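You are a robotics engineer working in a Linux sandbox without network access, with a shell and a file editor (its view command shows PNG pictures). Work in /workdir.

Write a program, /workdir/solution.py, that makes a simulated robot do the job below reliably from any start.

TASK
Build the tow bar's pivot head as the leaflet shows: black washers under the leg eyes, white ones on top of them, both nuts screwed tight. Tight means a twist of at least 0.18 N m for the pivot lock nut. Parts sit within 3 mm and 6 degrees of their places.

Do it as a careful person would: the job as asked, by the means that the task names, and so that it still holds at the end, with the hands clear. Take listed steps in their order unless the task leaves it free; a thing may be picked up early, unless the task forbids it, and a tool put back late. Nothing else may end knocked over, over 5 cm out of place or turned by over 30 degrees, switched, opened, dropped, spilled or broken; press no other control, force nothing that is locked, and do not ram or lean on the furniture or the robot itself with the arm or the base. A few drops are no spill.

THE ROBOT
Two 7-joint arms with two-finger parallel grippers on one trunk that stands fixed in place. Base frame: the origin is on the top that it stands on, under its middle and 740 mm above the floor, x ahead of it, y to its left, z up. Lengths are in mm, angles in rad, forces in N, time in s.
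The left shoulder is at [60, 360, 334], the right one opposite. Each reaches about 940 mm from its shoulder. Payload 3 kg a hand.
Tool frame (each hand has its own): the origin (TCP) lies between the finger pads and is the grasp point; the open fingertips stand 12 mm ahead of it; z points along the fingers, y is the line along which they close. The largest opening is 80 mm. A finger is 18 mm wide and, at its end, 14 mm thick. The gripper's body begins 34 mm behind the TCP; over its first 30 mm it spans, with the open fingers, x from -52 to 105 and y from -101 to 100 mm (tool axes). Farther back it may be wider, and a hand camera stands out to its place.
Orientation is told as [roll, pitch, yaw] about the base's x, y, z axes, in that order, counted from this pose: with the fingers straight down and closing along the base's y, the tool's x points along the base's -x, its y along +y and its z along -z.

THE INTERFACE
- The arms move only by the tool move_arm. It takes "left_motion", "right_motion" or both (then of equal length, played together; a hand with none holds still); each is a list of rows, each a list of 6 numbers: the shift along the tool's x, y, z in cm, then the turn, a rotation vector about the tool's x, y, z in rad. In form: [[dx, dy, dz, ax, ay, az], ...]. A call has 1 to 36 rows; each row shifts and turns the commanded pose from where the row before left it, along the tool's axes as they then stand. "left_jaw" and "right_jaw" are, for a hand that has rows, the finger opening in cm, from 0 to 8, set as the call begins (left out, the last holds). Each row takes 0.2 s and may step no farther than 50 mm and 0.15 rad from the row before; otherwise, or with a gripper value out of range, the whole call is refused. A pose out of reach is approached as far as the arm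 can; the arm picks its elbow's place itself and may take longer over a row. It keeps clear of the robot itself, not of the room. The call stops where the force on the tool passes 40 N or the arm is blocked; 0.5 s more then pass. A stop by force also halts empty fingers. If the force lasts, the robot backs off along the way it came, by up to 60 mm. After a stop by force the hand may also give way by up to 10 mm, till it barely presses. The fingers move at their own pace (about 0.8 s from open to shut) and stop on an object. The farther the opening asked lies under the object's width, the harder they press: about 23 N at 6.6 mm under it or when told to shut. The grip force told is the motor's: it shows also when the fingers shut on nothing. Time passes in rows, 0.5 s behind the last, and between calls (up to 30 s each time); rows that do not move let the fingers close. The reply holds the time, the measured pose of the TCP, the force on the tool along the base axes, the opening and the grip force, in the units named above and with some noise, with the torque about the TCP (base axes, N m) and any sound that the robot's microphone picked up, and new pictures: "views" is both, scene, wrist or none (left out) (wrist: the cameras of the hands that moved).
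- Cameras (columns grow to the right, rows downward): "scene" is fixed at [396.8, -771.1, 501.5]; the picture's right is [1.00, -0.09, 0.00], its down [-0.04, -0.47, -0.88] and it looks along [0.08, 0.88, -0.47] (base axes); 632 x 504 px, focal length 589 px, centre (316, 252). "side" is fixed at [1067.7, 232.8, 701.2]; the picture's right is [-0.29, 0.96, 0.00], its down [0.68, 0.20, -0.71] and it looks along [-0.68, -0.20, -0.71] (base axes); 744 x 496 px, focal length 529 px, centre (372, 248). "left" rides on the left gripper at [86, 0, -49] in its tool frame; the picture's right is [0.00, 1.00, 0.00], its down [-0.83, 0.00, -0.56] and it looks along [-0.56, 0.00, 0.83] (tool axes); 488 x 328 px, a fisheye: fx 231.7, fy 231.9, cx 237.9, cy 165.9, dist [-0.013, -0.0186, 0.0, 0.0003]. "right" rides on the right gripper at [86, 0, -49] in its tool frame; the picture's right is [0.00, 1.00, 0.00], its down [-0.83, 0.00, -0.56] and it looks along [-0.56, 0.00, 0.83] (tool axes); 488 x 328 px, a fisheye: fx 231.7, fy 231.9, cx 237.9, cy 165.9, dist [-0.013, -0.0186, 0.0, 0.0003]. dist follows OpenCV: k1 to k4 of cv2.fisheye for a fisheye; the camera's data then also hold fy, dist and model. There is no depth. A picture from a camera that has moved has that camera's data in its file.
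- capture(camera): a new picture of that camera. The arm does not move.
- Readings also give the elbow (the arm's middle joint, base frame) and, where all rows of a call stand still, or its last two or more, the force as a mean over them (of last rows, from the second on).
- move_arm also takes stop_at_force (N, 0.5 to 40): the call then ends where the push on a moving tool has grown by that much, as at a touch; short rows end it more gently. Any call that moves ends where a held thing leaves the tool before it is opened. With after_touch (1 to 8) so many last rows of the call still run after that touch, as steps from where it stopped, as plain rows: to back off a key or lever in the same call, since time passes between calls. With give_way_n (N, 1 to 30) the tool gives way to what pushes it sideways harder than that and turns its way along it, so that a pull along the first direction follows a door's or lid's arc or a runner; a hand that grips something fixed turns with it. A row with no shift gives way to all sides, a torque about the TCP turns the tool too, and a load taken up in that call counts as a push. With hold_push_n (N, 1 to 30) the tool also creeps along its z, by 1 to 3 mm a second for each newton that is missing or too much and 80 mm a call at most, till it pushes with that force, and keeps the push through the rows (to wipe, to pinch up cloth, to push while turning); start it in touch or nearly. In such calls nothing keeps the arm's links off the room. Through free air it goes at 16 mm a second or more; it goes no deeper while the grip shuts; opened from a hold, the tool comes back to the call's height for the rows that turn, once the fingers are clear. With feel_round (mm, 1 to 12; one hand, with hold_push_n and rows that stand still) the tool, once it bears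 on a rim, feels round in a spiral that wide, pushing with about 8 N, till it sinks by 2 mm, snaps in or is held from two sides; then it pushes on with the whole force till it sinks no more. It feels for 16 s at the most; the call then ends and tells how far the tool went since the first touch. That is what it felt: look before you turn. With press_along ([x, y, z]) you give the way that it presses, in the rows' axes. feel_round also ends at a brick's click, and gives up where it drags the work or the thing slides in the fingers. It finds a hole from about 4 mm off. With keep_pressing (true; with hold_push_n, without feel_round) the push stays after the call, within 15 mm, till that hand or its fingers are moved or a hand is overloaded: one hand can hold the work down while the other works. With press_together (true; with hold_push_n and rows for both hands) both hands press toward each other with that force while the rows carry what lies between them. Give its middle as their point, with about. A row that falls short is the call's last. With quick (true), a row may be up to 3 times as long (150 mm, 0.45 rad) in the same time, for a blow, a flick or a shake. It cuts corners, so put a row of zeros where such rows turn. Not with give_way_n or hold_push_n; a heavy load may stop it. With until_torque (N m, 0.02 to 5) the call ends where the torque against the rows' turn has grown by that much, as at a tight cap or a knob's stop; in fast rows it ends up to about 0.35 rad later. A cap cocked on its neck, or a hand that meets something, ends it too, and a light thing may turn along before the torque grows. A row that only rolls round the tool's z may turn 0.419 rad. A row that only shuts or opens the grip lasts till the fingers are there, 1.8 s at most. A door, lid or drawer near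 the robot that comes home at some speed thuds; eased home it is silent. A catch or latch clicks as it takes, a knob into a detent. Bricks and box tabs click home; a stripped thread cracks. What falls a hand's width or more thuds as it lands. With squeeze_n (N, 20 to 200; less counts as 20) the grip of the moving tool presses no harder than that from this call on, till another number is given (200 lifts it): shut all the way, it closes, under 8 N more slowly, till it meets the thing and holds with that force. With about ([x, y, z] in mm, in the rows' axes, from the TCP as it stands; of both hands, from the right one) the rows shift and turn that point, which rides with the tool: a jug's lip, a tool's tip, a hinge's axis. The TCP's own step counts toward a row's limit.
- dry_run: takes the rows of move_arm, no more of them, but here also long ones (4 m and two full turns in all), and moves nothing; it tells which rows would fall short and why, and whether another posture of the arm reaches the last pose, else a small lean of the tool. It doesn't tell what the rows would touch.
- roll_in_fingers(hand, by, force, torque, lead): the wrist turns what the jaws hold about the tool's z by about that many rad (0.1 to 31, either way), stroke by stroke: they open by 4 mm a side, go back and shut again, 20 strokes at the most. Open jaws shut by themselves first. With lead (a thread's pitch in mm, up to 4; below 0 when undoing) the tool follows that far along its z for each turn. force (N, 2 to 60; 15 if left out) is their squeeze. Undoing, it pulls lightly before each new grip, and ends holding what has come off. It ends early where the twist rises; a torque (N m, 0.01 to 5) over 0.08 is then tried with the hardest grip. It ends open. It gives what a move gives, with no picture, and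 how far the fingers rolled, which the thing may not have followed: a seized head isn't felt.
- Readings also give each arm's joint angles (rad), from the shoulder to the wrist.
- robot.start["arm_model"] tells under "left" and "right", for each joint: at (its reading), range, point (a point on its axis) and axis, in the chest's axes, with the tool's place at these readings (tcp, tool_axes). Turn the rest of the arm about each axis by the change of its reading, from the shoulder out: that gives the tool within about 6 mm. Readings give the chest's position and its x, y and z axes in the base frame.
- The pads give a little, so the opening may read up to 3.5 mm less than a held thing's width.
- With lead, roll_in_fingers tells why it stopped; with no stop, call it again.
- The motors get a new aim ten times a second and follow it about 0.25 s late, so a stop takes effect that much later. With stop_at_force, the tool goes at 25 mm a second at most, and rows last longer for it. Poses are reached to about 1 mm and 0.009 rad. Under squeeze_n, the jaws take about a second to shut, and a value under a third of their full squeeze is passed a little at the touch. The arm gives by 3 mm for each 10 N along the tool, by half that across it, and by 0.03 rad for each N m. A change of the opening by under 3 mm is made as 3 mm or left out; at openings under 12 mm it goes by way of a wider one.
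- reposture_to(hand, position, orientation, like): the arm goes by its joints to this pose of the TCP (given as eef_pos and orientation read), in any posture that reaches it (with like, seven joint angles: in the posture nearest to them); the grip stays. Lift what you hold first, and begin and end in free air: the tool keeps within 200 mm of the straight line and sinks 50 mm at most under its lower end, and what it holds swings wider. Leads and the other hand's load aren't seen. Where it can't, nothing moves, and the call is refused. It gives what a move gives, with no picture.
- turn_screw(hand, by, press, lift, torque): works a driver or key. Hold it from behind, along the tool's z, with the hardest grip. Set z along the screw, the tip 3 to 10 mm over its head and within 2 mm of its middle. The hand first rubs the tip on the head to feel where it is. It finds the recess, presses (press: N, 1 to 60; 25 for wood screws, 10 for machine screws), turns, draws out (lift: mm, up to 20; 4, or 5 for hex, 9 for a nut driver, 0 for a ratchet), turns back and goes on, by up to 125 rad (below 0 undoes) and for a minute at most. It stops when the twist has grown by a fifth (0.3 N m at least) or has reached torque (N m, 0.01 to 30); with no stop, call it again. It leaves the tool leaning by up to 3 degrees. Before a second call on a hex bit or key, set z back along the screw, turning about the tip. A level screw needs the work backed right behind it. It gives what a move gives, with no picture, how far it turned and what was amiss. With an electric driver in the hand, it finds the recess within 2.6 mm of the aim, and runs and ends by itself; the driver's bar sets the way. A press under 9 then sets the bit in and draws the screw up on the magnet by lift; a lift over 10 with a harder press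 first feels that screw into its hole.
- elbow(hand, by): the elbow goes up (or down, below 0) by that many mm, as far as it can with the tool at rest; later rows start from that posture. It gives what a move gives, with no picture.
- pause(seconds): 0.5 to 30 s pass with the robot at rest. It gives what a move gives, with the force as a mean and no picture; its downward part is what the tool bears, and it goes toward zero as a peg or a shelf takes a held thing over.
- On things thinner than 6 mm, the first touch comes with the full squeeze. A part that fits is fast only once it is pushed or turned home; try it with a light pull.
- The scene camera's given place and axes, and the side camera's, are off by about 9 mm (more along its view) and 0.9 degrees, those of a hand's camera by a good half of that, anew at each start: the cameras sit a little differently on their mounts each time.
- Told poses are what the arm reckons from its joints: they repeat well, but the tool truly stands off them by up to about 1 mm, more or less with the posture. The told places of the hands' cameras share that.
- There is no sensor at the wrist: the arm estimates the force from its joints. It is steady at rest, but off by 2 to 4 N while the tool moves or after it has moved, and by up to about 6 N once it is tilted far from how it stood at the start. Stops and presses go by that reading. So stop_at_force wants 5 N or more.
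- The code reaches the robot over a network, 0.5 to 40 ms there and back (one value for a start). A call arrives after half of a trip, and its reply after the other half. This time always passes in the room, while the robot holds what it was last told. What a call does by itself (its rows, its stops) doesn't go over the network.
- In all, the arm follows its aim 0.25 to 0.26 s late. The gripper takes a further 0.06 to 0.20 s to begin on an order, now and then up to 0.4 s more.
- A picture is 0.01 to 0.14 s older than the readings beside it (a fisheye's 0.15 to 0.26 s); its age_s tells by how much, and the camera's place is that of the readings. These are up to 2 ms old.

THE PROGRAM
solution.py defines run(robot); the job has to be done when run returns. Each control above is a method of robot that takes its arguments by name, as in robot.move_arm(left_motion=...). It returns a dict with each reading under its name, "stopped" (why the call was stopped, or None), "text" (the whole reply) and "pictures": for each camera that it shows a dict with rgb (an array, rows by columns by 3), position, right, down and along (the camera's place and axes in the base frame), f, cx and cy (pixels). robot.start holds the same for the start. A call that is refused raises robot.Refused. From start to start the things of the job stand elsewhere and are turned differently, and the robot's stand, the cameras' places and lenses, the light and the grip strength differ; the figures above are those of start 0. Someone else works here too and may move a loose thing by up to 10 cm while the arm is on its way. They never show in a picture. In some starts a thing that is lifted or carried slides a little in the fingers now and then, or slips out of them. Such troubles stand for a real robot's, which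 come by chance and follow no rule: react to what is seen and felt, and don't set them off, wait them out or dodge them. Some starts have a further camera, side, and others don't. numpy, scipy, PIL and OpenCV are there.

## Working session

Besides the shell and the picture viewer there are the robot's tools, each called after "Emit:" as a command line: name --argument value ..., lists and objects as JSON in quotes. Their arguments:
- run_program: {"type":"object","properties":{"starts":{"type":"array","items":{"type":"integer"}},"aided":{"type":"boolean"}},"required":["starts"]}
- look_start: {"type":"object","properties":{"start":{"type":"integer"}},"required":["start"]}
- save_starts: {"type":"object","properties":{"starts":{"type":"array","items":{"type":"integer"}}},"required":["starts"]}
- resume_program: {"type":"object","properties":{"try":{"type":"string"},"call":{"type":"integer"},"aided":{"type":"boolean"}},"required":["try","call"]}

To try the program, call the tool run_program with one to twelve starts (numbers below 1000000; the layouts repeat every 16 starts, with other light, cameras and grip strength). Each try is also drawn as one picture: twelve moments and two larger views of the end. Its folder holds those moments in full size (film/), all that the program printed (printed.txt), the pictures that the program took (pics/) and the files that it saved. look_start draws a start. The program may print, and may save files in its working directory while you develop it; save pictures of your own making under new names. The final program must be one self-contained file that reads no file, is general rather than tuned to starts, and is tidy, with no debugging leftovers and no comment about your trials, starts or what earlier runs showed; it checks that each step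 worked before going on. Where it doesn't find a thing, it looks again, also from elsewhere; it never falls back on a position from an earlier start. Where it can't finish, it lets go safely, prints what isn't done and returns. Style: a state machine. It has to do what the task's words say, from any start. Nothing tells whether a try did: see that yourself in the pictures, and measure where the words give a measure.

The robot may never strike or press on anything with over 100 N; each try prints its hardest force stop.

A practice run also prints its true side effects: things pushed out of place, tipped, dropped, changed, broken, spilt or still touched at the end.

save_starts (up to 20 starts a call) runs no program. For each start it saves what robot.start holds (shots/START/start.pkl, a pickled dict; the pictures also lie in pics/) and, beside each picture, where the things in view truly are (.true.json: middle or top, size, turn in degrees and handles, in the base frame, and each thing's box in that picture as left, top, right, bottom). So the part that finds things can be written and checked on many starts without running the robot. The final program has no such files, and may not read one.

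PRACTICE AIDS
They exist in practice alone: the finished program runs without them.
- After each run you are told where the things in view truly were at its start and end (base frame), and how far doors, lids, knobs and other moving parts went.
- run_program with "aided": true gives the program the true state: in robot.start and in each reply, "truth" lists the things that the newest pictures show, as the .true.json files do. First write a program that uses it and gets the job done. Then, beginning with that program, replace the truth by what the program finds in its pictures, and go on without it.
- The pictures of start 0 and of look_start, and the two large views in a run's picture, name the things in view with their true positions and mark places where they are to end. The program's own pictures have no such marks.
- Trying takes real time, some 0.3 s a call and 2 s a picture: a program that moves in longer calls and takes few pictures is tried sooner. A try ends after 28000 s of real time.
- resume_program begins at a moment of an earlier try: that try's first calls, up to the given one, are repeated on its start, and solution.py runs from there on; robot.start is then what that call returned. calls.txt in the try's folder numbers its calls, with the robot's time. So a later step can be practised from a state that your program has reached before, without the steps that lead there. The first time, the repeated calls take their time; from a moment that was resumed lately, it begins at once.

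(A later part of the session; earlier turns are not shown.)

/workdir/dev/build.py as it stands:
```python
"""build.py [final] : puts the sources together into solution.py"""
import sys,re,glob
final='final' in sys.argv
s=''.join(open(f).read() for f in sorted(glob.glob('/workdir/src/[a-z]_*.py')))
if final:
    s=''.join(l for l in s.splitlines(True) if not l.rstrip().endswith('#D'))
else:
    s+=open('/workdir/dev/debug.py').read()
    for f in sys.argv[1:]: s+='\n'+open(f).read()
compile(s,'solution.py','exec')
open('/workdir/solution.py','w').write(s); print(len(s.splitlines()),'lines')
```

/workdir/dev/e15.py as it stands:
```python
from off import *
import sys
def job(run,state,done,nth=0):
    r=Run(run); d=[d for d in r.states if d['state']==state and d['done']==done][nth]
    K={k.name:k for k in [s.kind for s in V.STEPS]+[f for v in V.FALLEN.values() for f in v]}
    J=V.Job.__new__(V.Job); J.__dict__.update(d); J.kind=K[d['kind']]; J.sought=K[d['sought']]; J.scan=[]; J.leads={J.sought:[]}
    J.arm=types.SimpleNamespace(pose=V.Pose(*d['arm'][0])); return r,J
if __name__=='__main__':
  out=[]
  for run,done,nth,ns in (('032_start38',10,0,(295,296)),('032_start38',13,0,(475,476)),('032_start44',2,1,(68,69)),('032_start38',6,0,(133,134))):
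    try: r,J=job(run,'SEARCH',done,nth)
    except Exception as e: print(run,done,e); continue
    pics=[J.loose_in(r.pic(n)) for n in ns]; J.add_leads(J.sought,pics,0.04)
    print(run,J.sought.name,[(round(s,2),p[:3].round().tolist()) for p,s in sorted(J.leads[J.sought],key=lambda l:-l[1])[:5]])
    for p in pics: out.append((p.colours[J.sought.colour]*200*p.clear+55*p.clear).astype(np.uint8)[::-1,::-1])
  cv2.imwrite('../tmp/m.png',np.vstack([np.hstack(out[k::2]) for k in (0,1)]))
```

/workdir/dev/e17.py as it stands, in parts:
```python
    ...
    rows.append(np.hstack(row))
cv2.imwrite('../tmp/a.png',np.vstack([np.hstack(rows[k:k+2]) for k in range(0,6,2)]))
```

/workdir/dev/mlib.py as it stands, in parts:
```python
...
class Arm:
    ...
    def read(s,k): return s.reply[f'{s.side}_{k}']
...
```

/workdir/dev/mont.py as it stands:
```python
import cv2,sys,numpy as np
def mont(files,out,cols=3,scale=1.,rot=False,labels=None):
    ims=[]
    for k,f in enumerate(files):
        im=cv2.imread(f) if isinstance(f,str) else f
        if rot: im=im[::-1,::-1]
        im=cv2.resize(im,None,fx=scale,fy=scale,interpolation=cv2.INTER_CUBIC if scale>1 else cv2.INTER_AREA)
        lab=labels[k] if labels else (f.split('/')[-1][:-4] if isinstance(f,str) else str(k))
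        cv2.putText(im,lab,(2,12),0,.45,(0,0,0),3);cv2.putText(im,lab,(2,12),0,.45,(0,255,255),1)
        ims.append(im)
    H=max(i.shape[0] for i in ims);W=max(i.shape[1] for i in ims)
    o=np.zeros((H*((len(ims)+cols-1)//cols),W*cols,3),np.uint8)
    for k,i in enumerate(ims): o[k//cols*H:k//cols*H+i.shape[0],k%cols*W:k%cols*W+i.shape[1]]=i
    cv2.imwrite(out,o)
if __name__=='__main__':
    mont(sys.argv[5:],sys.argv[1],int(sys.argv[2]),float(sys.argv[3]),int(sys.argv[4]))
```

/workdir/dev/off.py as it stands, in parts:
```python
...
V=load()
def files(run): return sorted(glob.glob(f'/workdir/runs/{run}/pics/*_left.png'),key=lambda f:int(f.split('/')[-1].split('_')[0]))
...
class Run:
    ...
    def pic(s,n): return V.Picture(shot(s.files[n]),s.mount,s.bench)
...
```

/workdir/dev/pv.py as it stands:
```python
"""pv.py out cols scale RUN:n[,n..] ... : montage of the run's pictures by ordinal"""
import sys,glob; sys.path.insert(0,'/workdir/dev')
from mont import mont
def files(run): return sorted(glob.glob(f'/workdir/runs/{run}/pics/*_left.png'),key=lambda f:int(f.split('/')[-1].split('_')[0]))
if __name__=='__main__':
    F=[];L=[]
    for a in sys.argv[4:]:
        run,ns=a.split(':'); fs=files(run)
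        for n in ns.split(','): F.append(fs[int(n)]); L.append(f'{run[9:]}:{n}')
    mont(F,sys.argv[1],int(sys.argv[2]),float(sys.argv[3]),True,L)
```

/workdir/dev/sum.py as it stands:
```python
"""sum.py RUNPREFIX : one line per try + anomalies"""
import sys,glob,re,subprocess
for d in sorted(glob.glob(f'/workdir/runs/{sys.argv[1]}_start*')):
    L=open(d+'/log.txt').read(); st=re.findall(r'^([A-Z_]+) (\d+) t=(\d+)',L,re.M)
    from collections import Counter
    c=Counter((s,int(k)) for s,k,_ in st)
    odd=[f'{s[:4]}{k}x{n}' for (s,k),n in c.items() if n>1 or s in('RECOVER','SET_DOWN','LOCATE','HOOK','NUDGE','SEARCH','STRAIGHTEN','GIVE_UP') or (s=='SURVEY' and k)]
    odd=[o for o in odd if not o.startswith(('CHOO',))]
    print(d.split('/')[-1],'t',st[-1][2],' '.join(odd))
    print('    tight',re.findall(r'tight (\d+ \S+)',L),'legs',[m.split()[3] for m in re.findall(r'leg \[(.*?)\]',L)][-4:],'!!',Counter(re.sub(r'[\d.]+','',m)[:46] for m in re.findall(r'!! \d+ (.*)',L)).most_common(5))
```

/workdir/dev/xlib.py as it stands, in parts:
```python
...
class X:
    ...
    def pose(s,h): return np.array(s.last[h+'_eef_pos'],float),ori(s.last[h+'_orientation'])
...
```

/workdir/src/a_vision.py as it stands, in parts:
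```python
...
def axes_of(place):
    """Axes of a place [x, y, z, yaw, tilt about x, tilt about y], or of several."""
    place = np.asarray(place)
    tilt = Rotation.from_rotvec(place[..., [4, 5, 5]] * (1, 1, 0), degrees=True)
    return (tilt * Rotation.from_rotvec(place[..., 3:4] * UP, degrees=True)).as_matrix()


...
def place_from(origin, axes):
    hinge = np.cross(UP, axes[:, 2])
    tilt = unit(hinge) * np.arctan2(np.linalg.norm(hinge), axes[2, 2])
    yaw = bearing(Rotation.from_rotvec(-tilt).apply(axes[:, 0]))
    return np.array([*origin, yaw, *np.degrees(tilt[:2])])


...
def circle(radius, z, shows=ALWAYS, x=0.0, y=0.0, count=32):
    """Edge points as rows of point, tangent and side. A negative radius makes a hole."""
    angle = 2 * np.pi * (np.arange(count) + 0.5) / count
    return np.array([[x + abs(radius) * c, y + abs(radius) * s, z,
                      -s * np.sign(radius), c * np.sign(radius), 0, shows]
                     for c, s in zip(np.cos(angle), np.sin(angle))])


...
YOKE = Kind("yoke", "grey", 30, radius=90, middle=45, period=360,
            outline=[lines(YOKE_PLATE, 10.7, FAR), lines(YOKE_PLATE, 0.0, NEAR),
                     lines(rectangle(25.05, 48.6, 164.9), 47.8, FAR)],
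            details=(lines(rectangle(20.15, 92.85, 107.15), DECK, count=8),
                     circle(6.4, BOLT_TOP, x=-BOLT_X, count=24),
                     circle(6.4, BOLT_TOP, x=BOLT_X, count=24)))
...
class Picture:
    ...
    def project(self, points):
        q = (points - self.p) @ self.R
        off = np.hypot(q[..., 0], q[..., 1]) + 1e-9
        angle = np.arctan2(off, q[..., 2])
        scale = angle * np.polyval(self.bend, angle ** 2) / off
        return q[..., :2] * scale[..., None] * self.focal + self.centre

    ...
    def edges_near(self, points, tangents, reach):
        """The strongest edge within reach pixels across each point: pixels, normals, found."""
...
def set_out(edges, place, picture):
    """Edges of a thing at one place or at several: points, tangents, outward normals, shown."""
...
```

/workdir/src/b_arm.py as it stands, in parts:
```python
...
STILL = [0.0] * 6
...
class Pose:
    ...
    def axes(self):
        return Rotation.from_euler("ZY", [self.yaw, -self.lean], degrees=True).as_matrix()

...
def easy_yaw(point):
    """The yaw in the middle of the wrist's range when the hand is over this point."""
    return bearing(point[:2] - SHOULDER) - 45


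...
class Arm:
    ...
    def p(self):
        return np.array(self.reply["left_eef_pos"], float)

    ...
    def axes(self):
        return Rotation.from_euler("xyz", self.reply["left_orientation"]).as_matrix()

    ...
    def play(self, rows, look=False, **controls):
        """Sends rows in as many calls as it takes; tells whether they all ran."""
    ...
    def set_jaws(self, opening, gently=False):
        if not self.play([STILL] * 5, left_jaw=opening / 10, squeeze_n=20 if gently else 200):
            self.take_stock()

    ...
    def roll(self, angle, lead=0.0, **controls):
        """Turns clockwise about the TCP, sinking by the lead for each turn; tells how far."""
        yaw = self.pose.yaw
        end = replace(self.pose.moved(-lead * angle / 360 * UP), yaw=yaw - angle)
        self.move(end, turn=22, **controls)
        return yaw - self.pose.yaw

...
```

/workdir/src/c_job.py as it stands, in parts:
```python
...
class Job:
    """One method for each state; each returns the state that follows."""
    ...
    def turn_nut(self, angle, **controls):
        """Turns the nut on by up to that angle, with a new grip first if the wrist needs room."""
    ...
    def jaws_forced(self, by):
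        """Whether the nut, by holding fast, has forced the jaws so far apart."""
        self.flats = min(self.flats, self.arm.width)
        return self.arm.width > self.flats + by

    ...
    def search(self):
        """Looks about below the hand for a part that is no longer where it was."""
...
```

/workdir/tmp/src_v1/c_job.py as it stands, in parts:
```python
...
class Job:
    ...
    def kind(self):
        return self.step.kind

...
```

```bash
cd /workdir; python3 dev/sum.py 040 | cut -c1-400; python3 dev/lg.py 040_start69 7 9 | cut -c1-600; python3 dev/lg.py 040_start73 10 11 | cut -c1-600 | head -20
```

```text
040_start64 t 944 
    tight ['43 0.39', '42 0.38'] legs ['-1.5', '2.0', '-1.7', '1.5'] !! [('move_arm stopped in row  (left hand): the torq', 2)]
040_start69 t 568 INSP5x3 INSP7x2 GRAS7x2 SET_7x1 SET_9x1
    tight [] legs ['-0.6', '2.0', '-0.1', '-0.6'] !! [('move_arm stopped in row  (left hand): the held', 1)]
040_start72 t 974 INSP5x3
    tight ['29 0.43', '65 0.56'] legs ['0.4', '1.1', '0.0', '1.6'] !! [('move_arm stopped in row  (left hand): the torq', 5)]
040_start73 t 1466 INSP4x2 GRAS4x3 CARR4x2 INSE4x2 RELE4x2 VERI4x4 SET_4x1 INSP5x3 GRAS5x3 RECO5x1 SEAR5x1 SET_5x1 INSP8x2 GRAS8x2 SET_8x1 INSP11x91 GRAS11x2 RECO11x2 SEAR11x2 CARR11x2 INSE11x2 VERI11x3 SURV11x6 GIVE11x1
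    tight [] legs ['0.1', '-0.3', '-0.3', '-0.5'] !! [('move_arm stopped in row  (left hand): the forc', 2)]
040_start74 t 1126 INSP4x2 GRAS4x2 SET_4x1 INSP8x2 GRAS8x2 SET_8x1
    tight ['51 0.40', '70 0.41'] legs ['-0.6', '-0.5', '-0.5', '-0.5'] !! [('move_arm stopped in row  (left hand): the torq', 7), ('move_arm stopped in row  (left hand): the forc', 1)]
040_start75 t 1091 TIGH12x3 TIGH13x5
    tight ['40 0.19', '2 0.21', '2 0.26', '63 0.25', '2 0.23', '2 0.22', '2 0.24', '2 0.25'] legs ['1.9', '0.6', '1.1', '0.5'] !! [('move_arm stopped in row  (left hand): the torq', 2)]
040_start76 t 1079 INSP11x2 GRAS11x2 SET_11x1 TIGH12x2 INSP13x2 GRAS13x2 CARR13x2 SET_13x1
    tight ['45 0.25', '2 0.32', '44 0.27'] legs ['-0.4', '0.9', '-0.4', '1.4'] !! [('move_arm stopped in row  (left hand): the torq', 10)]
040_start77 t 1654 INSP11x68 GRAS11x3 HOOK11x2 SET_11x2 RECO11x1 SEAR11x1 SURV11x4 TIGH12x3 TIGH13x6
    tight ['48 0.14', '2 0.20', '2 0.28', '55 0.22', '2 0.22', '2 0.14', '2 0.18', '2 0.24', '2 0.24'] legs ['-0.5', '0.7', '-0.7', '0.1'] !! [('move_arm stopped in row  (left hand): the torq', 6), ('move_arm stopped in row  (left hand): the held', 1), ('left hand out of reach, approached as far as t', 1)]

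CHO7#265|[(0.99,207,-276)]|[207 -276 14]1.97p63|ab [204 -276 26] -15 -25  0.97 p64|dn -0.0F|gr 45.20 [8 0 -10 15 0 -25] SET|spot [386 122] 0 0|set down [386 122] [383 122 16] -15 -24.69 True
CHO7#584|[(1.1,386,121)]|[388 121 -1]1.84p67|ab [387 121 10] -105 0  0.87 p68|dn 2.5T|gr 44.80 [0 0 -13 105]|ih [0 -1 0 0 0 -1] 0.78|y 0.72 p69|lo 39.43F|pressed 0.30 [-1 0 2]|y 0.86 p71|leg [-1.1 0.4 -0.8 -0.1 1.8 2.8] 0.92|seated [1 0 1 0 0 3] 1.38 True
CHO8#617|[(0.99,269,-210)]|[269 -211 14]1.99p73|ab [268 -211 23] -75 0  0.78 p74|dn -0.4F|gr 44.80 [-1 0 -10 75]|ih [1 1 0 0 -2 1] 0.47|y 0.65 p75|lo 42.44T|pressed 0.10 [-2 0 4]|y 0.81 p77|leg [-0.4 1.8 0.2 -0.6 2.7 3.0] 0.99|seated [1 0 1 0 1] 1.20 True
CHO9#650|[(0.45,534,215)]|[534 215 12 45]1.49p79|ab [534 215 26] 45.02 0  0.76 p80|dn -0.1F|gr 49.90 [0 0 -13]|!! 664 move_arm the held thing left the tool SET

CHO10#651|[(1.1,403,83)]|[403 84]1.60p104|ab [403 84 10] -120 0  0.89 p105|dn 2.7T|gr 28.70 [0 0 -12 120]|ih [1] 0.89|y 0.72 p106|lo 50.96T|y 0.81 p108|leg [-1.1 0.8 -0.3 0.1 -0.6 2.8] 0.68|seated [0 0 0 0 -1] 1.03 True
CHO11#676|[(0.69,493,-174)]|[492 -174]1.80p110|ab [492 -174 10] -225 0  0.89 p111|dn 2.4F|!! 688 move_arm the force on the tool passed its limit at 40 N (the readings are from after the stop)|gr 36.70 [1 -1 -12 -135] REC|[492 -176 12] 36.70 the force on the tool passed its limit at 40 N (the readings are from after the stop) SEA| p113
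CHO11#695|[(0.65,493,-175)]|[492 -175]1.77p115|ab [492 -175 10] -240 0  0.92 p116|dn 2.1T|gr 29.10 [0 -1 -12 -120]|ih [0 1] 0.68|y 0.62 p117|lo 72.49T|felt 66.20 [-1 1] [-2 -1]|lo 66.20T|felt 65.39 [-3 1] [-4 2 2]|lo 65.29T|ih [0 0 0 0 0 1] 0.38|ih [0 0 0 0 0 3] 0.33|ih [-1 0 1 0 6 14] 0.37|y 0.80 p118|lo 67.24T|felt 65.13 [-1] [1 -1]|lo 65.04T|felt 57.84 [0 -1] [-1 -1 1]|lo 57.84T REC|[347 -104 70] 18.30 went: [0.7,-0.8,-6.6] the held thing left the tool|y 0.72 p120|leg [-0.3 0.7 -0.3 -0.3 1.9 1.0] 0.64|seated [1 1 0 0 -1] 0.28 False|caught? [0 0 9 0 2 1] 0.33|y 0.78 p122|leg [-0.3 0.5 -0.5 -
CHO11#755|[(0.42,723,133)]|[715 142 11]0.76p128|[714 145 5]0.65~[714 141 12 0 2 14]0.77p130|[713 143 13]0.78p132
CHO11#767|[(0.32,667,189)]|[663 194 10]0.80p134|[661 201 -6]0.69p136
CHO11#775|[(0.21,308,35)]|none 0 p137
CHO11#777|[(0.17,320,-1)]|[321 -8 6]0.35~[306 3 63 0 35 34]0.69p139|none 0.03 p140
CHO11#783|[(0.14,340,-7)]|none 0.01 p141
CHO11#785|[(0.17,281,12)]|none 0 p142
CHO11#787|[(0.13,630,153)]|none 0 p143
CHO11#789|[(0.13,287,-13)]|none 0.01 p144
CHO11#791|[(0.13,322,-20)]|none 0 p145
CHO11#793|[(0.12,357,24)]|none 0 p146
CHO11#795|[(0.12,335,40)]|none 0 p147
CHO11#797|[(0.11,202,-273)]
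SUR11#797
CHO11#817|[(0.33,728,130)]|[717 142 17]0.68p159|[714 142 17]0.68~[714 145 9 0 5 -6]0.92p161|[712 142 15]0.83p163
CHO11#830|[(0.3,667,206)]|[664 194 9]0.78p165|[662 197 11]0.75p167|[664 195 11]0.72p169
CHO11#842|[(0.15,299,8)]|none 0 p170
```

```bash
cd /workdir; grep -h -B2 -A1 ' tight' runs/040_start75/log.txt runs/040_start77/log.txt runs/040_start72/log.txt | grep -v '^TIGH\|^--\|^RELE' | cut -c1-150; grep -h gripped runs/040_start7[257]/log.txt | awk '{print $2,$3}' | tr '\n' ';'; awk '/^CHOOSE 11 .*#676/,/^CHOOSE 11 .*#755/' runs/040_start73/log.txt | cut -c1-220; python3 dev/pv.py tmp/a.png 3 1 040_start73:111,116,117,118,119,120
```

```text
  stroke 0.00 56.46 23.30 [0.9 -1.4 -0.1] None
  tight 40 0.19 1.40 23.30 56.26
  tight 2 0.21 1.40 23.30 55.86
  tight 2 0.26 1.20 23.30 55.86
  stroke 0.00 56.94 23.30 [3.4 -3.2 -0.5] None
  tight 63 0.25 0.90 23.30 57.04
  tight 2 0.23 1.20 23.30 56.84
  tight 2 0.22 1.20 23.30 56.74
  tight 2 0.24 1.20 23.30 56.64
  tight 2 0.25 1.20 23.30 56.84
  stroke 0.00 56.17 23.50 [-1.1 -0.3 0.5] None
  tight 48 0.14 1.10 23.50 55.97
  tight 2 0.20 1.00 23.50 56.27
  tight 2 0.28 1.10 23.50 56.17
  stroke 0.00 57.11 23.30 [-1.0 -1.7 1.8] None
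  tight 55 0.22 1.00 23.30 55.91
  tight 2 0.22 1.10 23.30 57.21
  tight 2 0.14 1.10 23.20 56.91
  tight 2 0.18 1.30 23.20 56.71
  tight 2 0.24 1.10 23.20 56.41
  tight 2 0.24 1.20 23.20 56.31
  stroke -0.11 56.67 23.10 [-1.1 -2.0 0.3] stopped in row 5 (left hand): the torque grew by the amount asked; the commanded pose is now the measured o
  tight 29 0.43 0.80 23.10 56.47
  stroke 0.00 55.51 23.30 [0.0 0.3 0.8] None
  tight 65 0.56 1.00 23.10 55.81
21.40 40.30;22.70 40.10;23.30 40.30;44.10 19.70;45.10 19.30;25.60 40.00;25.60 40.30;43.90 18.30;45.10 19.40;49.80 39.50;28.30 19.70;29.00 18.40;23.30 39.90;23.30 39.90;22.30 28.00;22.80 27.90;23.30 28.10;45.10 18.50;44.40 18.20;25.70 28.00;25.70 28.20;45.10 16.80;43.90 17.90;49.90 28.20;28.80 18.30;28.60 18.30;23.50 27.60;23.50 28.20;22.20 25.20;22.90 25.00;22.80 24.90;43.90 20.40;45.20 18.80;25.90 25.00;25.90 25.00;43.80 18.50;43.90 18.90;49.90 24.80;28.40 19.10;28.40 19.50;23.50 25.20;23.50 25.10;CHOOSE 11 t=733 #676
bolt washer [(0.69, 493, -174), (0.68, 493, -174), (0.6, 492, -174)]
INSPECT 11 t=733 #676
  lt washer [492.0 -174.0 0.0 0.0] 1.80 leaning [492.0 -174.0 0.1 0.0 -0.6 -0.6] 1.79 pic110
GRASP 11 t=736 #680
  above [492.0 -174.0 9.5] -225.00 0 moved [0.5 -0.7 0.0 0.0 0.0 0.0] 0.89 pic111
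  down [0.1 -1.0 2.4] False [-2.0 2.0 3.7]
  !! 688 move_arm stopped in row 1 (left hand): the force on the tool passed its limit at 40 N (the readings are from after the stop); the commanded pose is now the measured one
  gripped 36.70 0.00 [0.6 -0.9 -11.9 -135.2 -0.1 0.1]
RECOVER 11 t=749 #688
  recover [492.3 -175.8 11.9] 36.70 stopped in row 1 (left hand): the force on the tool passed its limit at 40 N (the readings are from after the stop); the commanded pose is now the measured one
SEARCH 11 t=752 #690
  looked about pic113
CHOOSE 11 t=758 #695
bolt washer [(0.65, 493, -175), (0.49, 492, -174), (0.42, 723, 133)]
INSPECT 11 t=758 #695
  lt washer [492.4 -174.8 0.0 0.0] 1.77 leaning [492.3 -174.6 -0.1 0.0 1.5 -1.0] 1.77 pic115
GRASP 11 t=761 #699
  above [492.4 -174.8 9.5] -240.00 0 moved [0.1 -0.2 0.0 0.0 0.0 0.0] 0.92 pic116
  down [-0.6 -0.4 2.1] True [-0.9 2.0 -1.1]
  gripped 29.10 18.20 [0.1 -0.6 -11.6 -120.2 0.0 -0.1]
CARRY 11 t=776 #710
  in hand [-0.4 0.7 -11.9 0.0 -0.4 0.3] moved [-0.5 0.7 -0.3 0.0 -0.4 0.4] 0.68
  yoke [0.6 -0.0 0.8] 0.62 pic117
INSERT 11 t=786 #713
  lowered 72.49 True [-2.1 0.3 1.7] [0.6 -0.6]
  felt 66.20 [-1.2 0.8] [-2.4 -0.6 -0.3]
  lowered 66.20 True [-2.4 -0.4 -0.6] [-1.2 0.8]
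  felt 65.39 [-2.8 0.8] [-4.5 1.6 1.6]
  lowered 65.29 True [-5.1 2.7 2.2] [-2.7 0.7]
CARRY 11 t=804 #723
  in hand [-0.2 0.6 -11.9 0.0 -0.5 1.6] moved [0.2 -0.1 0.0 0.0 -0.1 1.3] 0.38
  in hand [-0.6 0.4 -12.0 0.0 -0.8 3.6] moved [-0.2 -0.3 -0.1 0.0 -0.4 3.3] 0.33
  in hand [-1.7 1.2 -11.0 0.0 5.9 14.3] moved [-1.3 0.5 0.9 0.0 6.3 14.0] 0.37
  yoke [-1.1 0.9 -0.4] 0.80 pic118
INSERT 11 t=805 #725
  lowered 67.24 True [0.0 -1.9 0.9] [0.2 0.0]
  felt 65.13 [-1.0 0.2] [0.7 -1.0 -0.1]
  lowered 65.04 True [0.1 0.4 1.5] [-0.9 0.1]
  felt 57.84 [-0.3 -0.7] [-0.6 -0.7 0.6]
  lowered 57.84 True [-0.6 -0.7 0.6] [-0.3 -0.7]
RECOVER 11 t=820 #734
  recover [347.0 -103.5 69.7] 18.30 the left tool went since the first touch: [0.7, -0.8, -6.6] stopped in row 3 (left hand): the held thing left the tool; the commanded pose is now the measured one
RELEASE 11 t=820 #734
VERIFY 11 t=822 #735
  yoke [-1.1 -0.6 -0.8] 0.72 pic120
  leg [-0.3 0.7 -0.3 -0.3 1.9 1.0] 0.64
  seated [0.9 0.8 -0.1 0.0 -0.6 0.5] 0.28 False
  caught? [0.5 0.4 8.8 0.0 2.4 0.8] 0.33
VERIFY 11 t=826 #740
  yoke [0.0 -0.1 -0.0] 0.78 pic122
  leg [-0.3 0.5 -0.5 -0.3 2.1 1.0] 0.63
  seated [1.2 0.2 0.1 0.0 -0.1 0.2] 0.34 False
  caught? [0.3 -0.3 11.2 0.0 -0.2 3.3] 0.38
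VERIFY 11 t=830 #745
  yoke [-0.0 0.3 -0.0] 0.74 pic124
  leg [-0.1 0.3 -0.3 -0.5 1.9 0.5] 0.64
  seated [1.0 0.3 -0.3 0.0 -0.2 -0.1] 0.17 False
  caught? [0.7 0.2 8.3 0.0 2.1 -2.5] 0.31
SEARCH 11 t=836 #750
  looked about pic126
CHOOSE 11 t=840 #755
```

View /workdir/tmp/a.png

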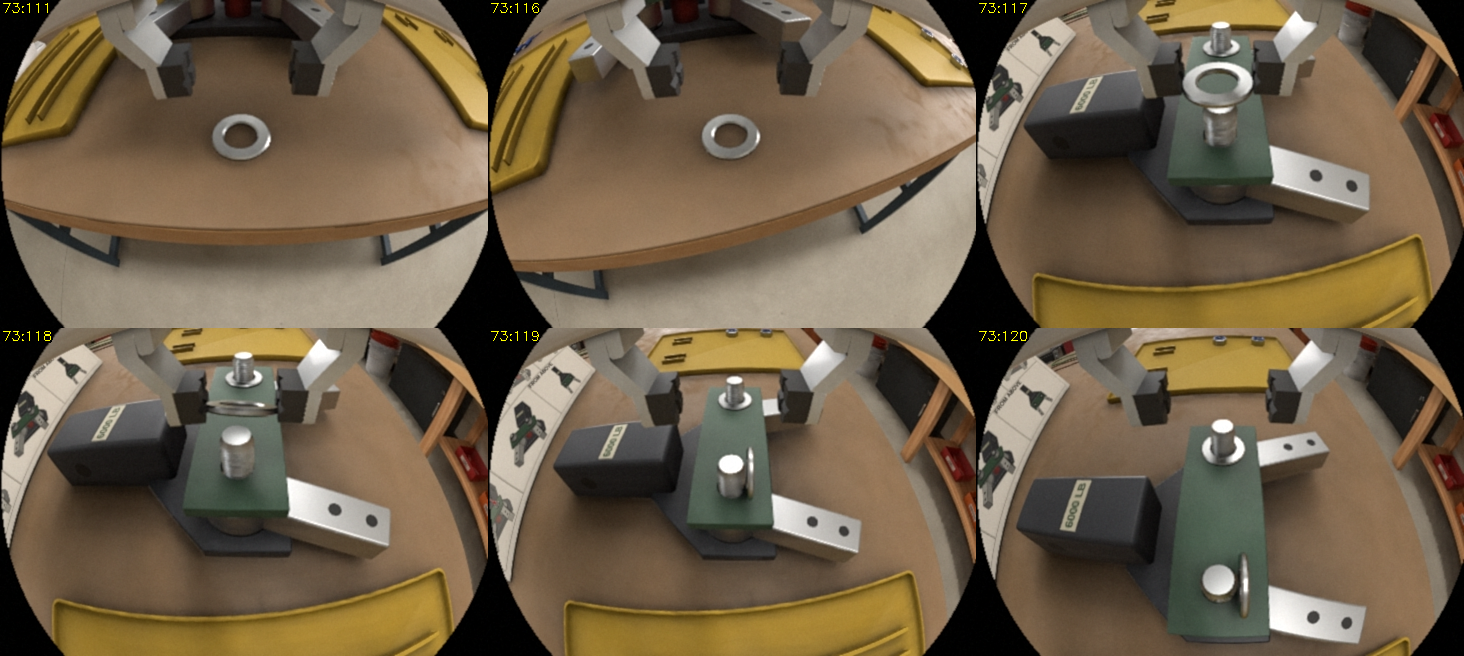

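```bash
cd /workdir; cat > dev/st1.py <<'E'
import glob,re,sys,numpy as np
from collections import defaultdict
S=defaultdict(list); Y=defaultdict(list); H=defaultdict(list)
for d in sorted(sum((glob.glob(f'/workdir/runs/{r}_start*') for r in sys.argv[1:]),[])):
    L=open(d+'/log.txt').read()
    for m in re.finditer(r'^INSERT (\d+) .*\n((?:  .*\n)*)',L,re.M):
        k=int(m[1]); lo=re.findall(r'(lowered|felt) (\S+)',m[2])
        S[k].append((d[-2:],[round(float(v)) for _,v in lo]))
    for m in re.finditer(r'^CARRY (\d+) .*\n((?:  .*\n)*)',L,re.M):
        y=re.search(r'yoke \[(\S+) (\S+) (\S+)\] (\S+)',m[2]); h=re.search(r'in hand .* (\S+)\n',m[2])
        if y: Y[int(m[1])].append([float(v) for v in y.groups()])
        if h: H[int(m[1])].append(float(h[1]))
for k in sorted(S):
    bad=[s for s in S[k] if len(s[1])>(1 if k<12 else 3)]
    y=np.array(Y[k]); y=y[y[:,3]>.35]
    print(k,len(S[k]),'yoke rms',np.sqrt((y[:,:3]**2).mean(0)).round(2),'share',y[:,3].min(),np.median(y[:,3]),'hand',sorted(H[k])[:3],np.median(H[k]),bad)
E
python3 dev/st1.py 038 040
```

```text
0 27 yoke rms [0.56 0.44 0.19] share 0.62 0.85 hand [0.31, 0.35, 0.43] 0.55 [('53', [16, 16, 16, 16, 16]), ('53', [33, 14, 14, 14, 14]), ('53', [32, 16, 16, 14, 14]), ('53', [32, 14, 14, 14, 14]), ('53', [31, 14, 14]), ('58', [16, 12, 12]), ('60', [15, 15, 15, 15, 15]), ('60', [32, 15, 15, 15, 15]), ('60', [34, 15, 15, 15, 15]), ('60', [35, 15, 15, 15, 15]), ('60', [32, 15, 15, 15, 15]), ('60', [32, 15, 15, 15, 15]), ('60', [32, 15, 15, 15, 15]), ('70', [33, 13, 13]), ('64', [25, 12, 12])]
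1 16 yoke rms [0.44 0.27 0.37] share 0.73 0.925 hand [0.58, 0.64, 0.7] 0.82 [('64', [50, 12, 12]), ('69', [22, 13, 13])]
2 16 yoke rms [0.35 0.74 0.36] share 0.66 0.76 hand [0.54, 0.64, 0.7] 0.75 [('51', [40, 12, 12]), ('55', [24, 12, 12]), ('70', [46, 12, 12]), ('73', [27, 12, 12]), ('76', [25, 12, 12])]
3 16 yoke rms [0.55 0.44 0.42] share 0.81 0.915 hand [0.24, 0.39, 0.41] 0.6 []
4 17 yoke rms [0.42 0.72 0.39] share 0.61 0.76 hand [0.46, 0.48, 0.54] 0.63 [('73', [39, 36, 36, 36, 36]), ('73', [41, 27, 27])]
5 16 yoke rms [0.51 0.59 0.26] share 0.7 0.91 hand [0.32, 0.66, 0.67] 0.75 [('51', [42, 16, 16])]
6 16 yoke rms [0.36 0.36 0.32] share 0.57 0.745 hand [0.6, 0.68, 0.7] 0.745 [('69', [26, 15, 15])]
7 16 yoke rms [0.48 0.4  0.57] share 0.68 0.845 hand [0.47, 0.53, 0.54] 0.61 []
8 16 yoke rms [0.27 0.85 0.42] share 0.52 0.655 hand [0.44, 0.47, 0.48] 0.56 []
9 15 yoke rms [0.27 0.56 0.18] share 0.65 0.76 hand [0.84, 0.86, 0.88] 0.91 [('75', [53, 42, 42])]
10 14 yoke rms [0.49 0.42 0.36] share 0.63 0.76 hand [0.83, 0.84, 0.86] 0.87 [('50', [66, 51, 51]), ('55', [61, 51, 51]), ('70', [67, 51, 51]), ('72', [71, 51, 51]), ('74', [66, 51, 51])]
11 15 yoke rms [0.48 0.66 0.47] share 0.48 0.62 hand [0.38, 0.48, 0.52] 0.62 [('73', [72, 66, 66, 65, 65]), ('73', [67, 65, 65, 58, 58])]
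12 13 yoke rms [0.44 0.32 0.59] share 0.62 0.79 hand [0.45, 0.46, 0.47] 0.7 []
13 13 yoke rms [0.29 1.1  0.53] share 0.42 0.62 hand [0.38, 0.44, 0.54] 0.565 []
```

```bash
cd /workdir; python3 dev/lg.py 040_start73 4 5 | cut -c1-900; python3 dev/lg.py 040_start76 13 13 | cut -c1-700;  python3 dev/lg.py 040_start77 11 11 | grep -v 'none' | cut -c1-520 | head -30; grep -B3 -A2 '40 N' runs/040_start74/log.txt | cut -c1-150
```

```text
CHO4#155|[(0.46,269,-329)]|[268 -329 12]1.64p42|ab [268 -328 22] -75 0  0.64 p43|dn 0.6F|gr 45.10 [0 -1 -10 75]|ih [0 1 0 0 2 -2] 0.48|y 0.86 p44|lo 38.66T|felt 36.15 [-3] [-3]|lo 36.16T|felt 35.65 [-4] [0 2]|lo 35.76T|y 0.81 p46|seated [0] 0.45 True|caught? [1 1 22 0 -5 10] 0.70|y 0.83 p48|seated [-1 0 0 0 1] 0.44 True|caught? [1 1 23 0 -3 11] 0.72|y 0.84 p50|seated [0 0 0 0 0 -1] 0.39 True|caught? [0 1 24 0 -6 14] 0.85|ab [353 -100 45] 24.73 0  0.52 p51|dn 0.1F|gr 44.50 [-6 1 -9 18 0 16] SET|spot [537 -65] 0 0|set down [537 -65] [540 -64 14] 24.73 15.46 True
CHO4#237|[(1.1,537,-65)]|[535 -66]1.66p54|ab [534 -66 9] 30 0  0.72 p55|dn 2.9F|gr 44 [0 1 -12 -30]|ih [0] 0.67|y 0.83 p56|lo 41.25T|felt 26.65 [0] [-2]|lo 26.65T|y 0.82 p58|seated [0] 0.87 True
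CHO5#265|[410 -199]1.57p60|ab [409 -199 10] -105 0  0.98 p61|dn 2.3F|!! 277 move_arm the force on the tool passed its limit at 40 N (the readings are from after the stop)|gr 36.70 [0 0 -12 105] REC|[409 -198 12] 36.70 the force on the tool passed its limit at 40 N (the readings are from after the stop) SEA| p63
CHO5#284|[410 -199]1.82p65|ab [410 -199 10] -210 0  1 p66|dn 2.4T|gr 28.80 [0 -1 -12 -150] SET|spot [402 83] 0 0|set down [402 83] [404 83 12] -180 -0.23 True
CHO5#306|[(0.76,608,152)]|[609 153 4 45]1.50p69|ab [632 129 30] -45.01 0  0.71 p70|dn 0.0F|gr 25.80 [-34 0 -26 90]|ih [0 1 0 0 1] 0.69|y 0.70 p71|lo 15.69T|y 0.83 p73|leg [-1.6 0.5 1.2 0.7 1.6 6.8] 1.21|seated [-2 0 1 1 1 7] 1.19 True

CHO13#811|[(0.18,752,176)]|[749 176 3]1.70p100|[756 183 5 226]0.70p100|[746 170 -5 14]0.64~[746 172 0 15 -14 10]0.87p100|ab [750 177 22] -104.63 0  0.67 p101|dn 0.5F|gr 23.40 [0 0 -18 105]|ih [0 0 0 0 0 2] 0.38|ih [0 1 1 0 2 -6] 0.56|ih [0 0 2 0 2 -8] 0.56 SET|spot [372 150] 0 0|set down [372 150] [374 152 22] 46.11 -7.71 True
CHO13#832|[(1.1,372,151)]|[373 151 2]1.39p105|[369 144 2 73]0.61p105|[374 152 0 46]1.01p105|ab [374 152 18] -134 0  0.70 p106|dn 0.1F|gr 23.40 [0 0 -18 134]|ih [0 0 0 0 0 1] 0.60|y 0.64 p107|lo 66.09T|felt 65.89 [-1 -1] [-2 0 1]|lo 65.89T|!! 855 move_arm the torque grew by the amount asked|!! 864 move_arm the torque grew by the amount asked|!! 865 move_arm the torque grew by the amount asked|tight 44 0.27 0.90 23.40 56.48|y 0.80 p109|leg [-0.4 -0.3 -0.6 1.4 0.9 1.4] 0.77|seated [0 0 -1 0 0 -1] 1.17 True

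CHO11#328|[(0.56,246,-392)]|[245 -392]1.82p84 HOO|touch [244 -369 15] -190 17 30.20 [0 -1 1] [0 -1 2]|shut [0 -1 1] [0 -2 3] 5 SET|!! 1746 move_arm the held thing left the tool REC|[297 -318 102] 0 the held thing left the tool SEA| p87
CHO11#1753|[(0.33,756,175)]|[751 174 15]0.66p89|[750 177 14]0.70~[749 174 13 0 6 7]0.80p91|[751 176 13]0.64p93
CHO11#1765|[(0.3,759,191)]|[748 176 17]0.58~[748 176 10 0 10 20]0.75p95|[746 172 5]0.70p97|[744 178 2]0.61~[748 176 12 0 -15 -8]0.75p99
CHO11#1777|[(0.26,704,226)]|[686 231 -7]0.60~[696 229 15 0 3 -14]0.74p101|[696 231 15]0.80p103|[690 228 3]0.70p105
CHO11#1803|[(0.09,708,147)]
SUR11#1803
CHO11#1823|[(0.33,707,226)]|[696 227 12]0.72p124|[696 231 15]0.67p126|[691 227 3]0.67p128
CHO11#1835|[(0.32,764,167)]|[751 174 15]0.72p130|[749 178 15]0.76p132|[751 177 15]0.80p134
CHO11#1865|[(0.05,61,-266)]|[63 -273 11]0.51~[65 -271 13 0 28 17]0.66p145|[59 -281 -1]0.52p147
CHO11#1873|bolt washer []
SUR11#1873
CHO11#1895|[(0.29,690,230)]|[692 229 3]0.70p160|[698 229 14]0.84p162|[694 228 10]0.70p164
CHO11#1907|[(0.22,748,169)]|[744 176 4]0.82p166|[748 173 11]0.73p168|[747 176 11]0.74p170
CHO11#1933|[(0.06,506,17)]|[526 15 14]0.30p179
CHO11#1937|[(0.05,458,-34)]
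SUR11#1937
CHO11#1957|[(0.32,758,173)]|[752 177 16]0.72p191|[746 171 4]0.79p193|[747 175 10]0.73p195
CHO11#1969|[(0.28,700,228)]|[692 228 6]0.71p197|[697 230 14]0.82p199|[690 230 1]0.75p201
CHO11#2000|[(0.03,264,-366)]
SUR11#2000|SHORT [3 -5] 0.01 {}|no survey from 330 -90
CHO11#2020|[(0.38,759,191)]|[746 175 11]0.70p222|[749 166 -8]0.66p224
CHO11#2030|[(0.32,704,225)]|[696 231 16]0.69~[696 231 15 0 -3 1]0.82p227|[701 226 4]0.70p229|[697 231 15]0.73p231
CHO11#2042|[(0.26,292,-425)]|key left hand out of reach,approached as far as the arm can row 23 (row 23: the arm would meet the other arm; short by 1.0 mm and 0.07 rad)|!! 2051 left hand out of reach,approached as far as the arm can: row 23 (row 23: the arm would meet the other arm; short by 1.0 mm and 0.07 rad) [292 -384 119] [128 54 426]|SHORT [-1 1 46] 0.20 {}|[296 -433 1]1.30p234 HOO|touch [269 -395 15] 35 -35 79.90 [0] [-1 -1 5]|shut [0 -1] [0 0 6] 5.60 SET|spot [196 -128] 0 0|set down [196 -128] [187 -121 19]
CHO11#2095|[(1.1,196,-128)]|[199 -132 4]1.90p240|ab [199 -132 14] 30 0  0.83 p241|dn 2.9T|gr 28.40 [0 0 -13 -30]|ih [0 -1] 0.55|y 0.50 p242|lo 50.87T|y 0.71 p244|leg [-0.8 1.2 -0.4 0.7 1.6 0.8] 0.64|seated [0 0 0 0 0 -1] 1.08 True
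  felt 51.07 [0.1 1.4] [0.1 0.8 2.1]
  lowered 51.07 False [-0.4 1.5 4.4] [0.2 1.4]
RELEASE 10 t=654 #942
  !! 943 move_arm stopped in row 1 (left hand): the force on the tool passed its limit at 40 N (the readings are from after the stop); the commanded p
VERIFY 10 t=654 #943
  yoke [0.6 0.3 0.3] 0.78 pic90
```

```bash
cd /workdir/dev; cat > e18.py <<'E'
from e15 import *
out=[]
for run,done,nth,n in (('040_start73',11,0,117),('040_start73',4,0,44)):
    r,J=job(run,'INSERT',done,nth); p=r.pic(n); J.arm.p=J.arm.pose.p; J.arm.axes=J.arm.pose.axes
    pl=V.place_from(J.arm.p+J.arm.axes@J.held[:3],J.arm.axes@V.axes_of(J.held))
    S=3; im=cv2.resize(cv2.imread(r.files[n])[90:328,130:350],None,fx=S,fy=S,interpolation=cv2.INTER_CUBIC)
    for e,place in ((V.YOKE.edges,J.yoke),(J.kind.edges,pl)):
        P,T,_,sh=V.set_out(e,place,p); uv=p.project(P); q,nn,ok=p.edges_near(P,T,1.5); err=np.abs(((uv-q)*nn).sum(1))
        for u,s,o,ee in zip(uv,sh,ok,err):
            if s: cv2.circle(im,tuple(((u-(130,90)+.5)*S).astype(int).tolist()),1,(0,255,0) if o and ee<.75 else (0,0,255),-1)
    out.append(im[::-1,::-1])
cv2.imwrite('../tmp/a.png',np.hstack(out))
E
python3 e18.py
```

```text
(no output)
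```

View /workdir/tmp/a.png

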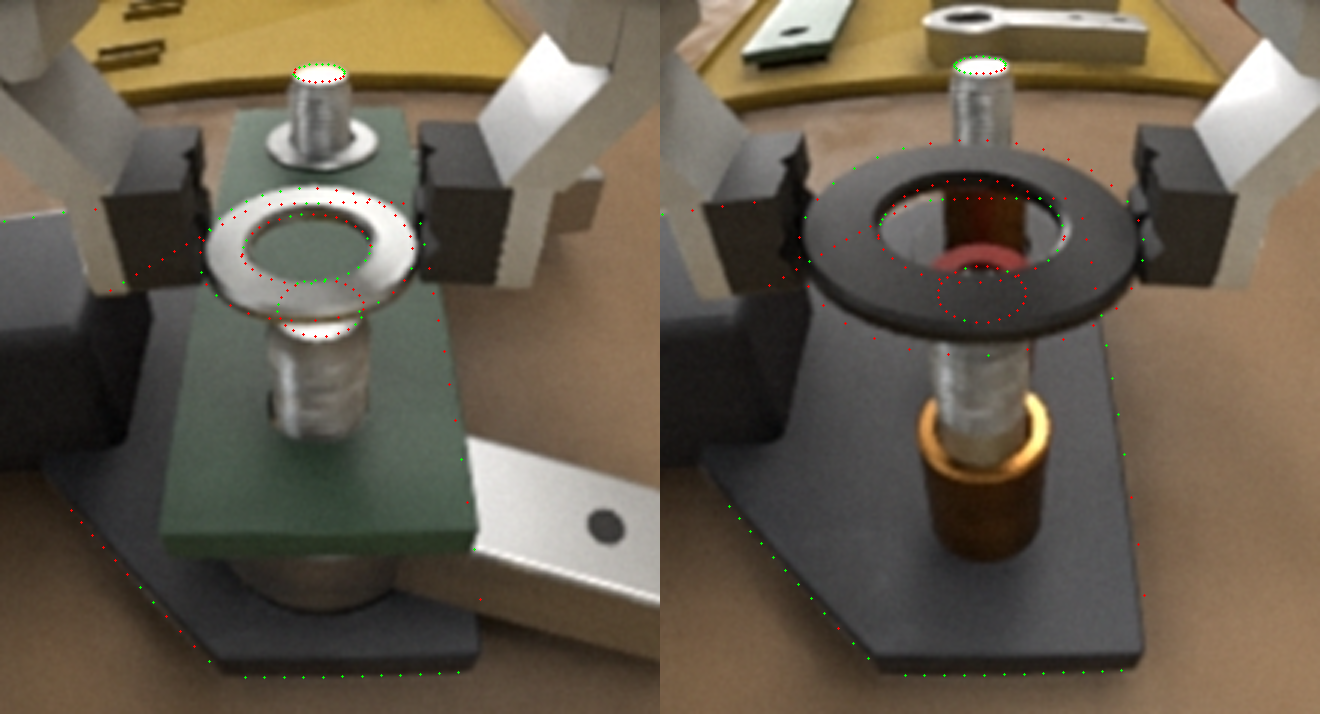

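```bash
cd /workdir; cat dev/res.py; cat > dev/x5.py <<'E'

def tighten(self):
    arm = self.arm
    def tw(n=16):
        r = []
        for _ in range(n): arm.play([STILL]); r.append(arm.reply["left_torque"][2])
        return np.mean(r), np.std(r)
    for _ in range(250):
        if self.jaws_forced(0.15): break
        self.turn_nut(3)
    print("n", _, "flats", self.flats, "yaw", arm.pose.yaw - easy_yaw(arm.p))
    y0 = arm.pose.yaw
    for k in range(12):
        print(round(y0 - arm.pose.yaw, 1), arm.width, "%.3f %.3f" % tw(), arm.reply["left_grip_force"])
        arm.roll(2)
    arm.set_jaws(35); print("open %.3f %.3f" % tw())
    arm.roll(-24); print("open back %.3f %.3f" % tw())
    arm.set_jaws(0); print("shut", arm.width, "%.3f %.3f" % tw())
    r = self.robot.roll_in_fingers(hand="left", by=1.0, force=60, torque=0.4, lead=2)
    print([l for l in r["text"].split("\n") if not l.startswith(("right", "chest"))])
    return None
Job.tighten = tighten
E
python3 dev/res.py 040_start75 TIGHTEN 12; python3 dev/build.py dev/hook.py dev/x5.py;  python3 dev/pv.py tmp/a.png 3 1 040_start77:85,86,87
```

```text
"""res.py RUN STATE DONE [nth] : writes dev/hook.py that resumes there; prints the call"""
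import sys,pickle,base64,zlib
def stream(f):
    with open(f,'rb') as h:
        while True:
            try: yield pickle.load(h)
            except EOFError: return
if __name__=='__main__':
    run,state,done=sys.argv[1:4]; n=int((sys.argv+[0])[4])
    d=[d for d in stream(f'/workdir/runs/{run}/states.pkl') if d['state']==state and d['done']==int(done)][n]
    open('/workdir/dev/hook.py','w').write('RESUME = %r\n'%base64.b64encode(zlib.compress(pickle.dumps(d))).decode()); print('call',d['call'])
call 452
1791 lines
```

View /workdir/tmp/a.png

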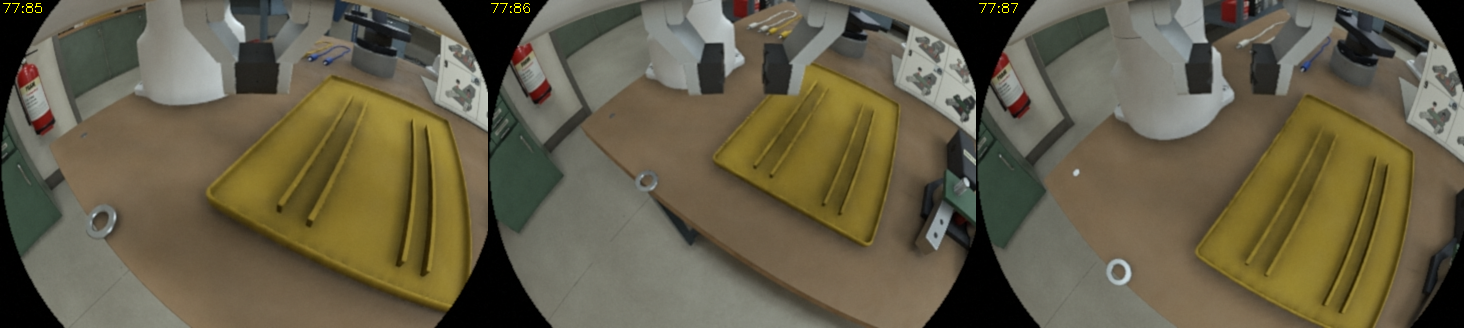

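Emit:
resume_program --try "040_start75" --call 452

```text
start 75: the program ran to its end; ended at 972 s after 307 calls; force stops 0; side effects: none; picture: runs/041_start75/film.png
truly, at the start (base frame, mm): tow bar yoke middle [401.0, 21.0, 37.0], turned 39.0 degrees; pivot bushing middle [114.0, -133.0, 20.0], turned 48.0 degrees; black thrust washer middle [276.0, -259.0, 15.0], turned 48.0 degrees; leg eye middle [614.0, 110.0, 16.0], turned 45.0 degrees; white thrust washer middle [220.0, -209.0, 15.0], turned 48.0 degrees; pivot bolt washer middle [293.0, -368.0, 2.0], turned -64.0 degrees; pivot bushing middle [194.0, -44.0, 20.0], turned 48.0 degrees; black thrust washer middle [336.0, -193.0, 15.0], turned 48.0 degrees; leg eye middle [668.0, 164.0, 16.0], turned 45.0 degrees; white thrust washer middle [281.0, -142.0, 15.0], turned 48.0 degrees; pivot bolt washer middle [505.0, -114.0, 2.0], turned 6.0 degrees; leg bumper middle [154.0, -88.0, 18.0], turned 48.0 degrees; yoke top plate middle [569.0, 251.0, 17.0], turned 45.0 degrees; pivot lock nut middle [749.0, 176.0, 12.0], turned 45.0 degrees; pivot lock nut middle [696.0, 229.0, 12.0], turned 45.0 degrees; pivot leg tray middle [629.0, 191.0, 7.0], turned 45.0 degrees
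truly, at the end (base frame, mm): tow bar yoke middle [401.0, 22.0, 37.0], turned 40.0 degrees; pivot bushing middle [407.0, -58.0, 28.0], turned -45.0 degrees; black thrust washer middle [407.0, -58.0, 14.0], turned 146.0 degrees; leg eye middle [420.0, -90.0, 27.0], turned 22.0 degrees; white thrust washer middle [408.0, -58.0, 41.0], turned -64.0 degrees; pivot bolt washer middle [407.0, -58.0, 53.0], turned 50.0 degrees; pivot bushing middle [478.0, 0.0, 27.0], turned -92.0 degrees; black thrust washer middle [478.0, 0.0, 14.0], turned -71.0 degrees; leg eye middle [508.0, -18.0, 27.0], turned 59.0 degrees; white thrust washer middle [479.0, 0.0, 41.0], turned -77.0 degrees; pivot bolt washer middle [478.0, 0.0, 52.0], turned 72.0 degrees; leg bumper middle [443.0, -29.0, 26.0], turned 72.0 degrees; yoke top plate middle [443.0, -29.0, 47.0], turned 39.0 degrees; pivot lock nut middle [749.0, 176.0, 12.0], turned 45.0 degrees; pivot lock nut middle [478.0, 0.0, 62.0], turned -133.0 degrees; pivot leg tray middle [629.0, 191.0, 7.0], turned 45.0 degrees
n 51 flats 23.3 yaw -75.3466887654116
0.0 23.8 0.181 0.015 28.2
2.0 23.8 0.246 0.050 28.3
4.0 24.0 0.229 0.059 27.9
6.0 24.0 0.245 0.055 27.6
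8.0 24.0 0.209 0.051 28.3
10.0 24.2 0.164 0.085 27.8
12.0 24.7 0.217 0.084 28.4
14.0 24.7 0.150 0.075 27.7
16.0 25.2 0.153 0.090 28.2
18.0 25.4 0.136 0.073 28.7
20.0 25.7 0.088 0.091 27.5
22.0 25.9 0.050 0.068 28.1
open -0.112 0.005
open back -0.141 0.007
shut 23.8 -0.337 0.038
['time: 971.8', 'left_eef_pos: [478.0, 0.2, 74.5]', 'left_orientation: [0.002, 0.026, -2.936]', 'left_contact_force: [-0.4, -1.5, 0.6]', 'left_mean force: [-0.74, -1.46, 0.54]', 'left_torque: [0.38, -0.1, -0.07]', 'left_gripper_width: 37.0', 'left_grip_force: 0.0', 'left_joint angles: [-1.653, -0.613, 2.409, 2.176, 0.714, 0.592, -2.698]', 'left_elbow: [134.0, 134.0, 557.2]', 'fingers rolled: 0.035', 'strokes: 2', 'stopped: the twist at the wrist rose to the torque asked for']
```

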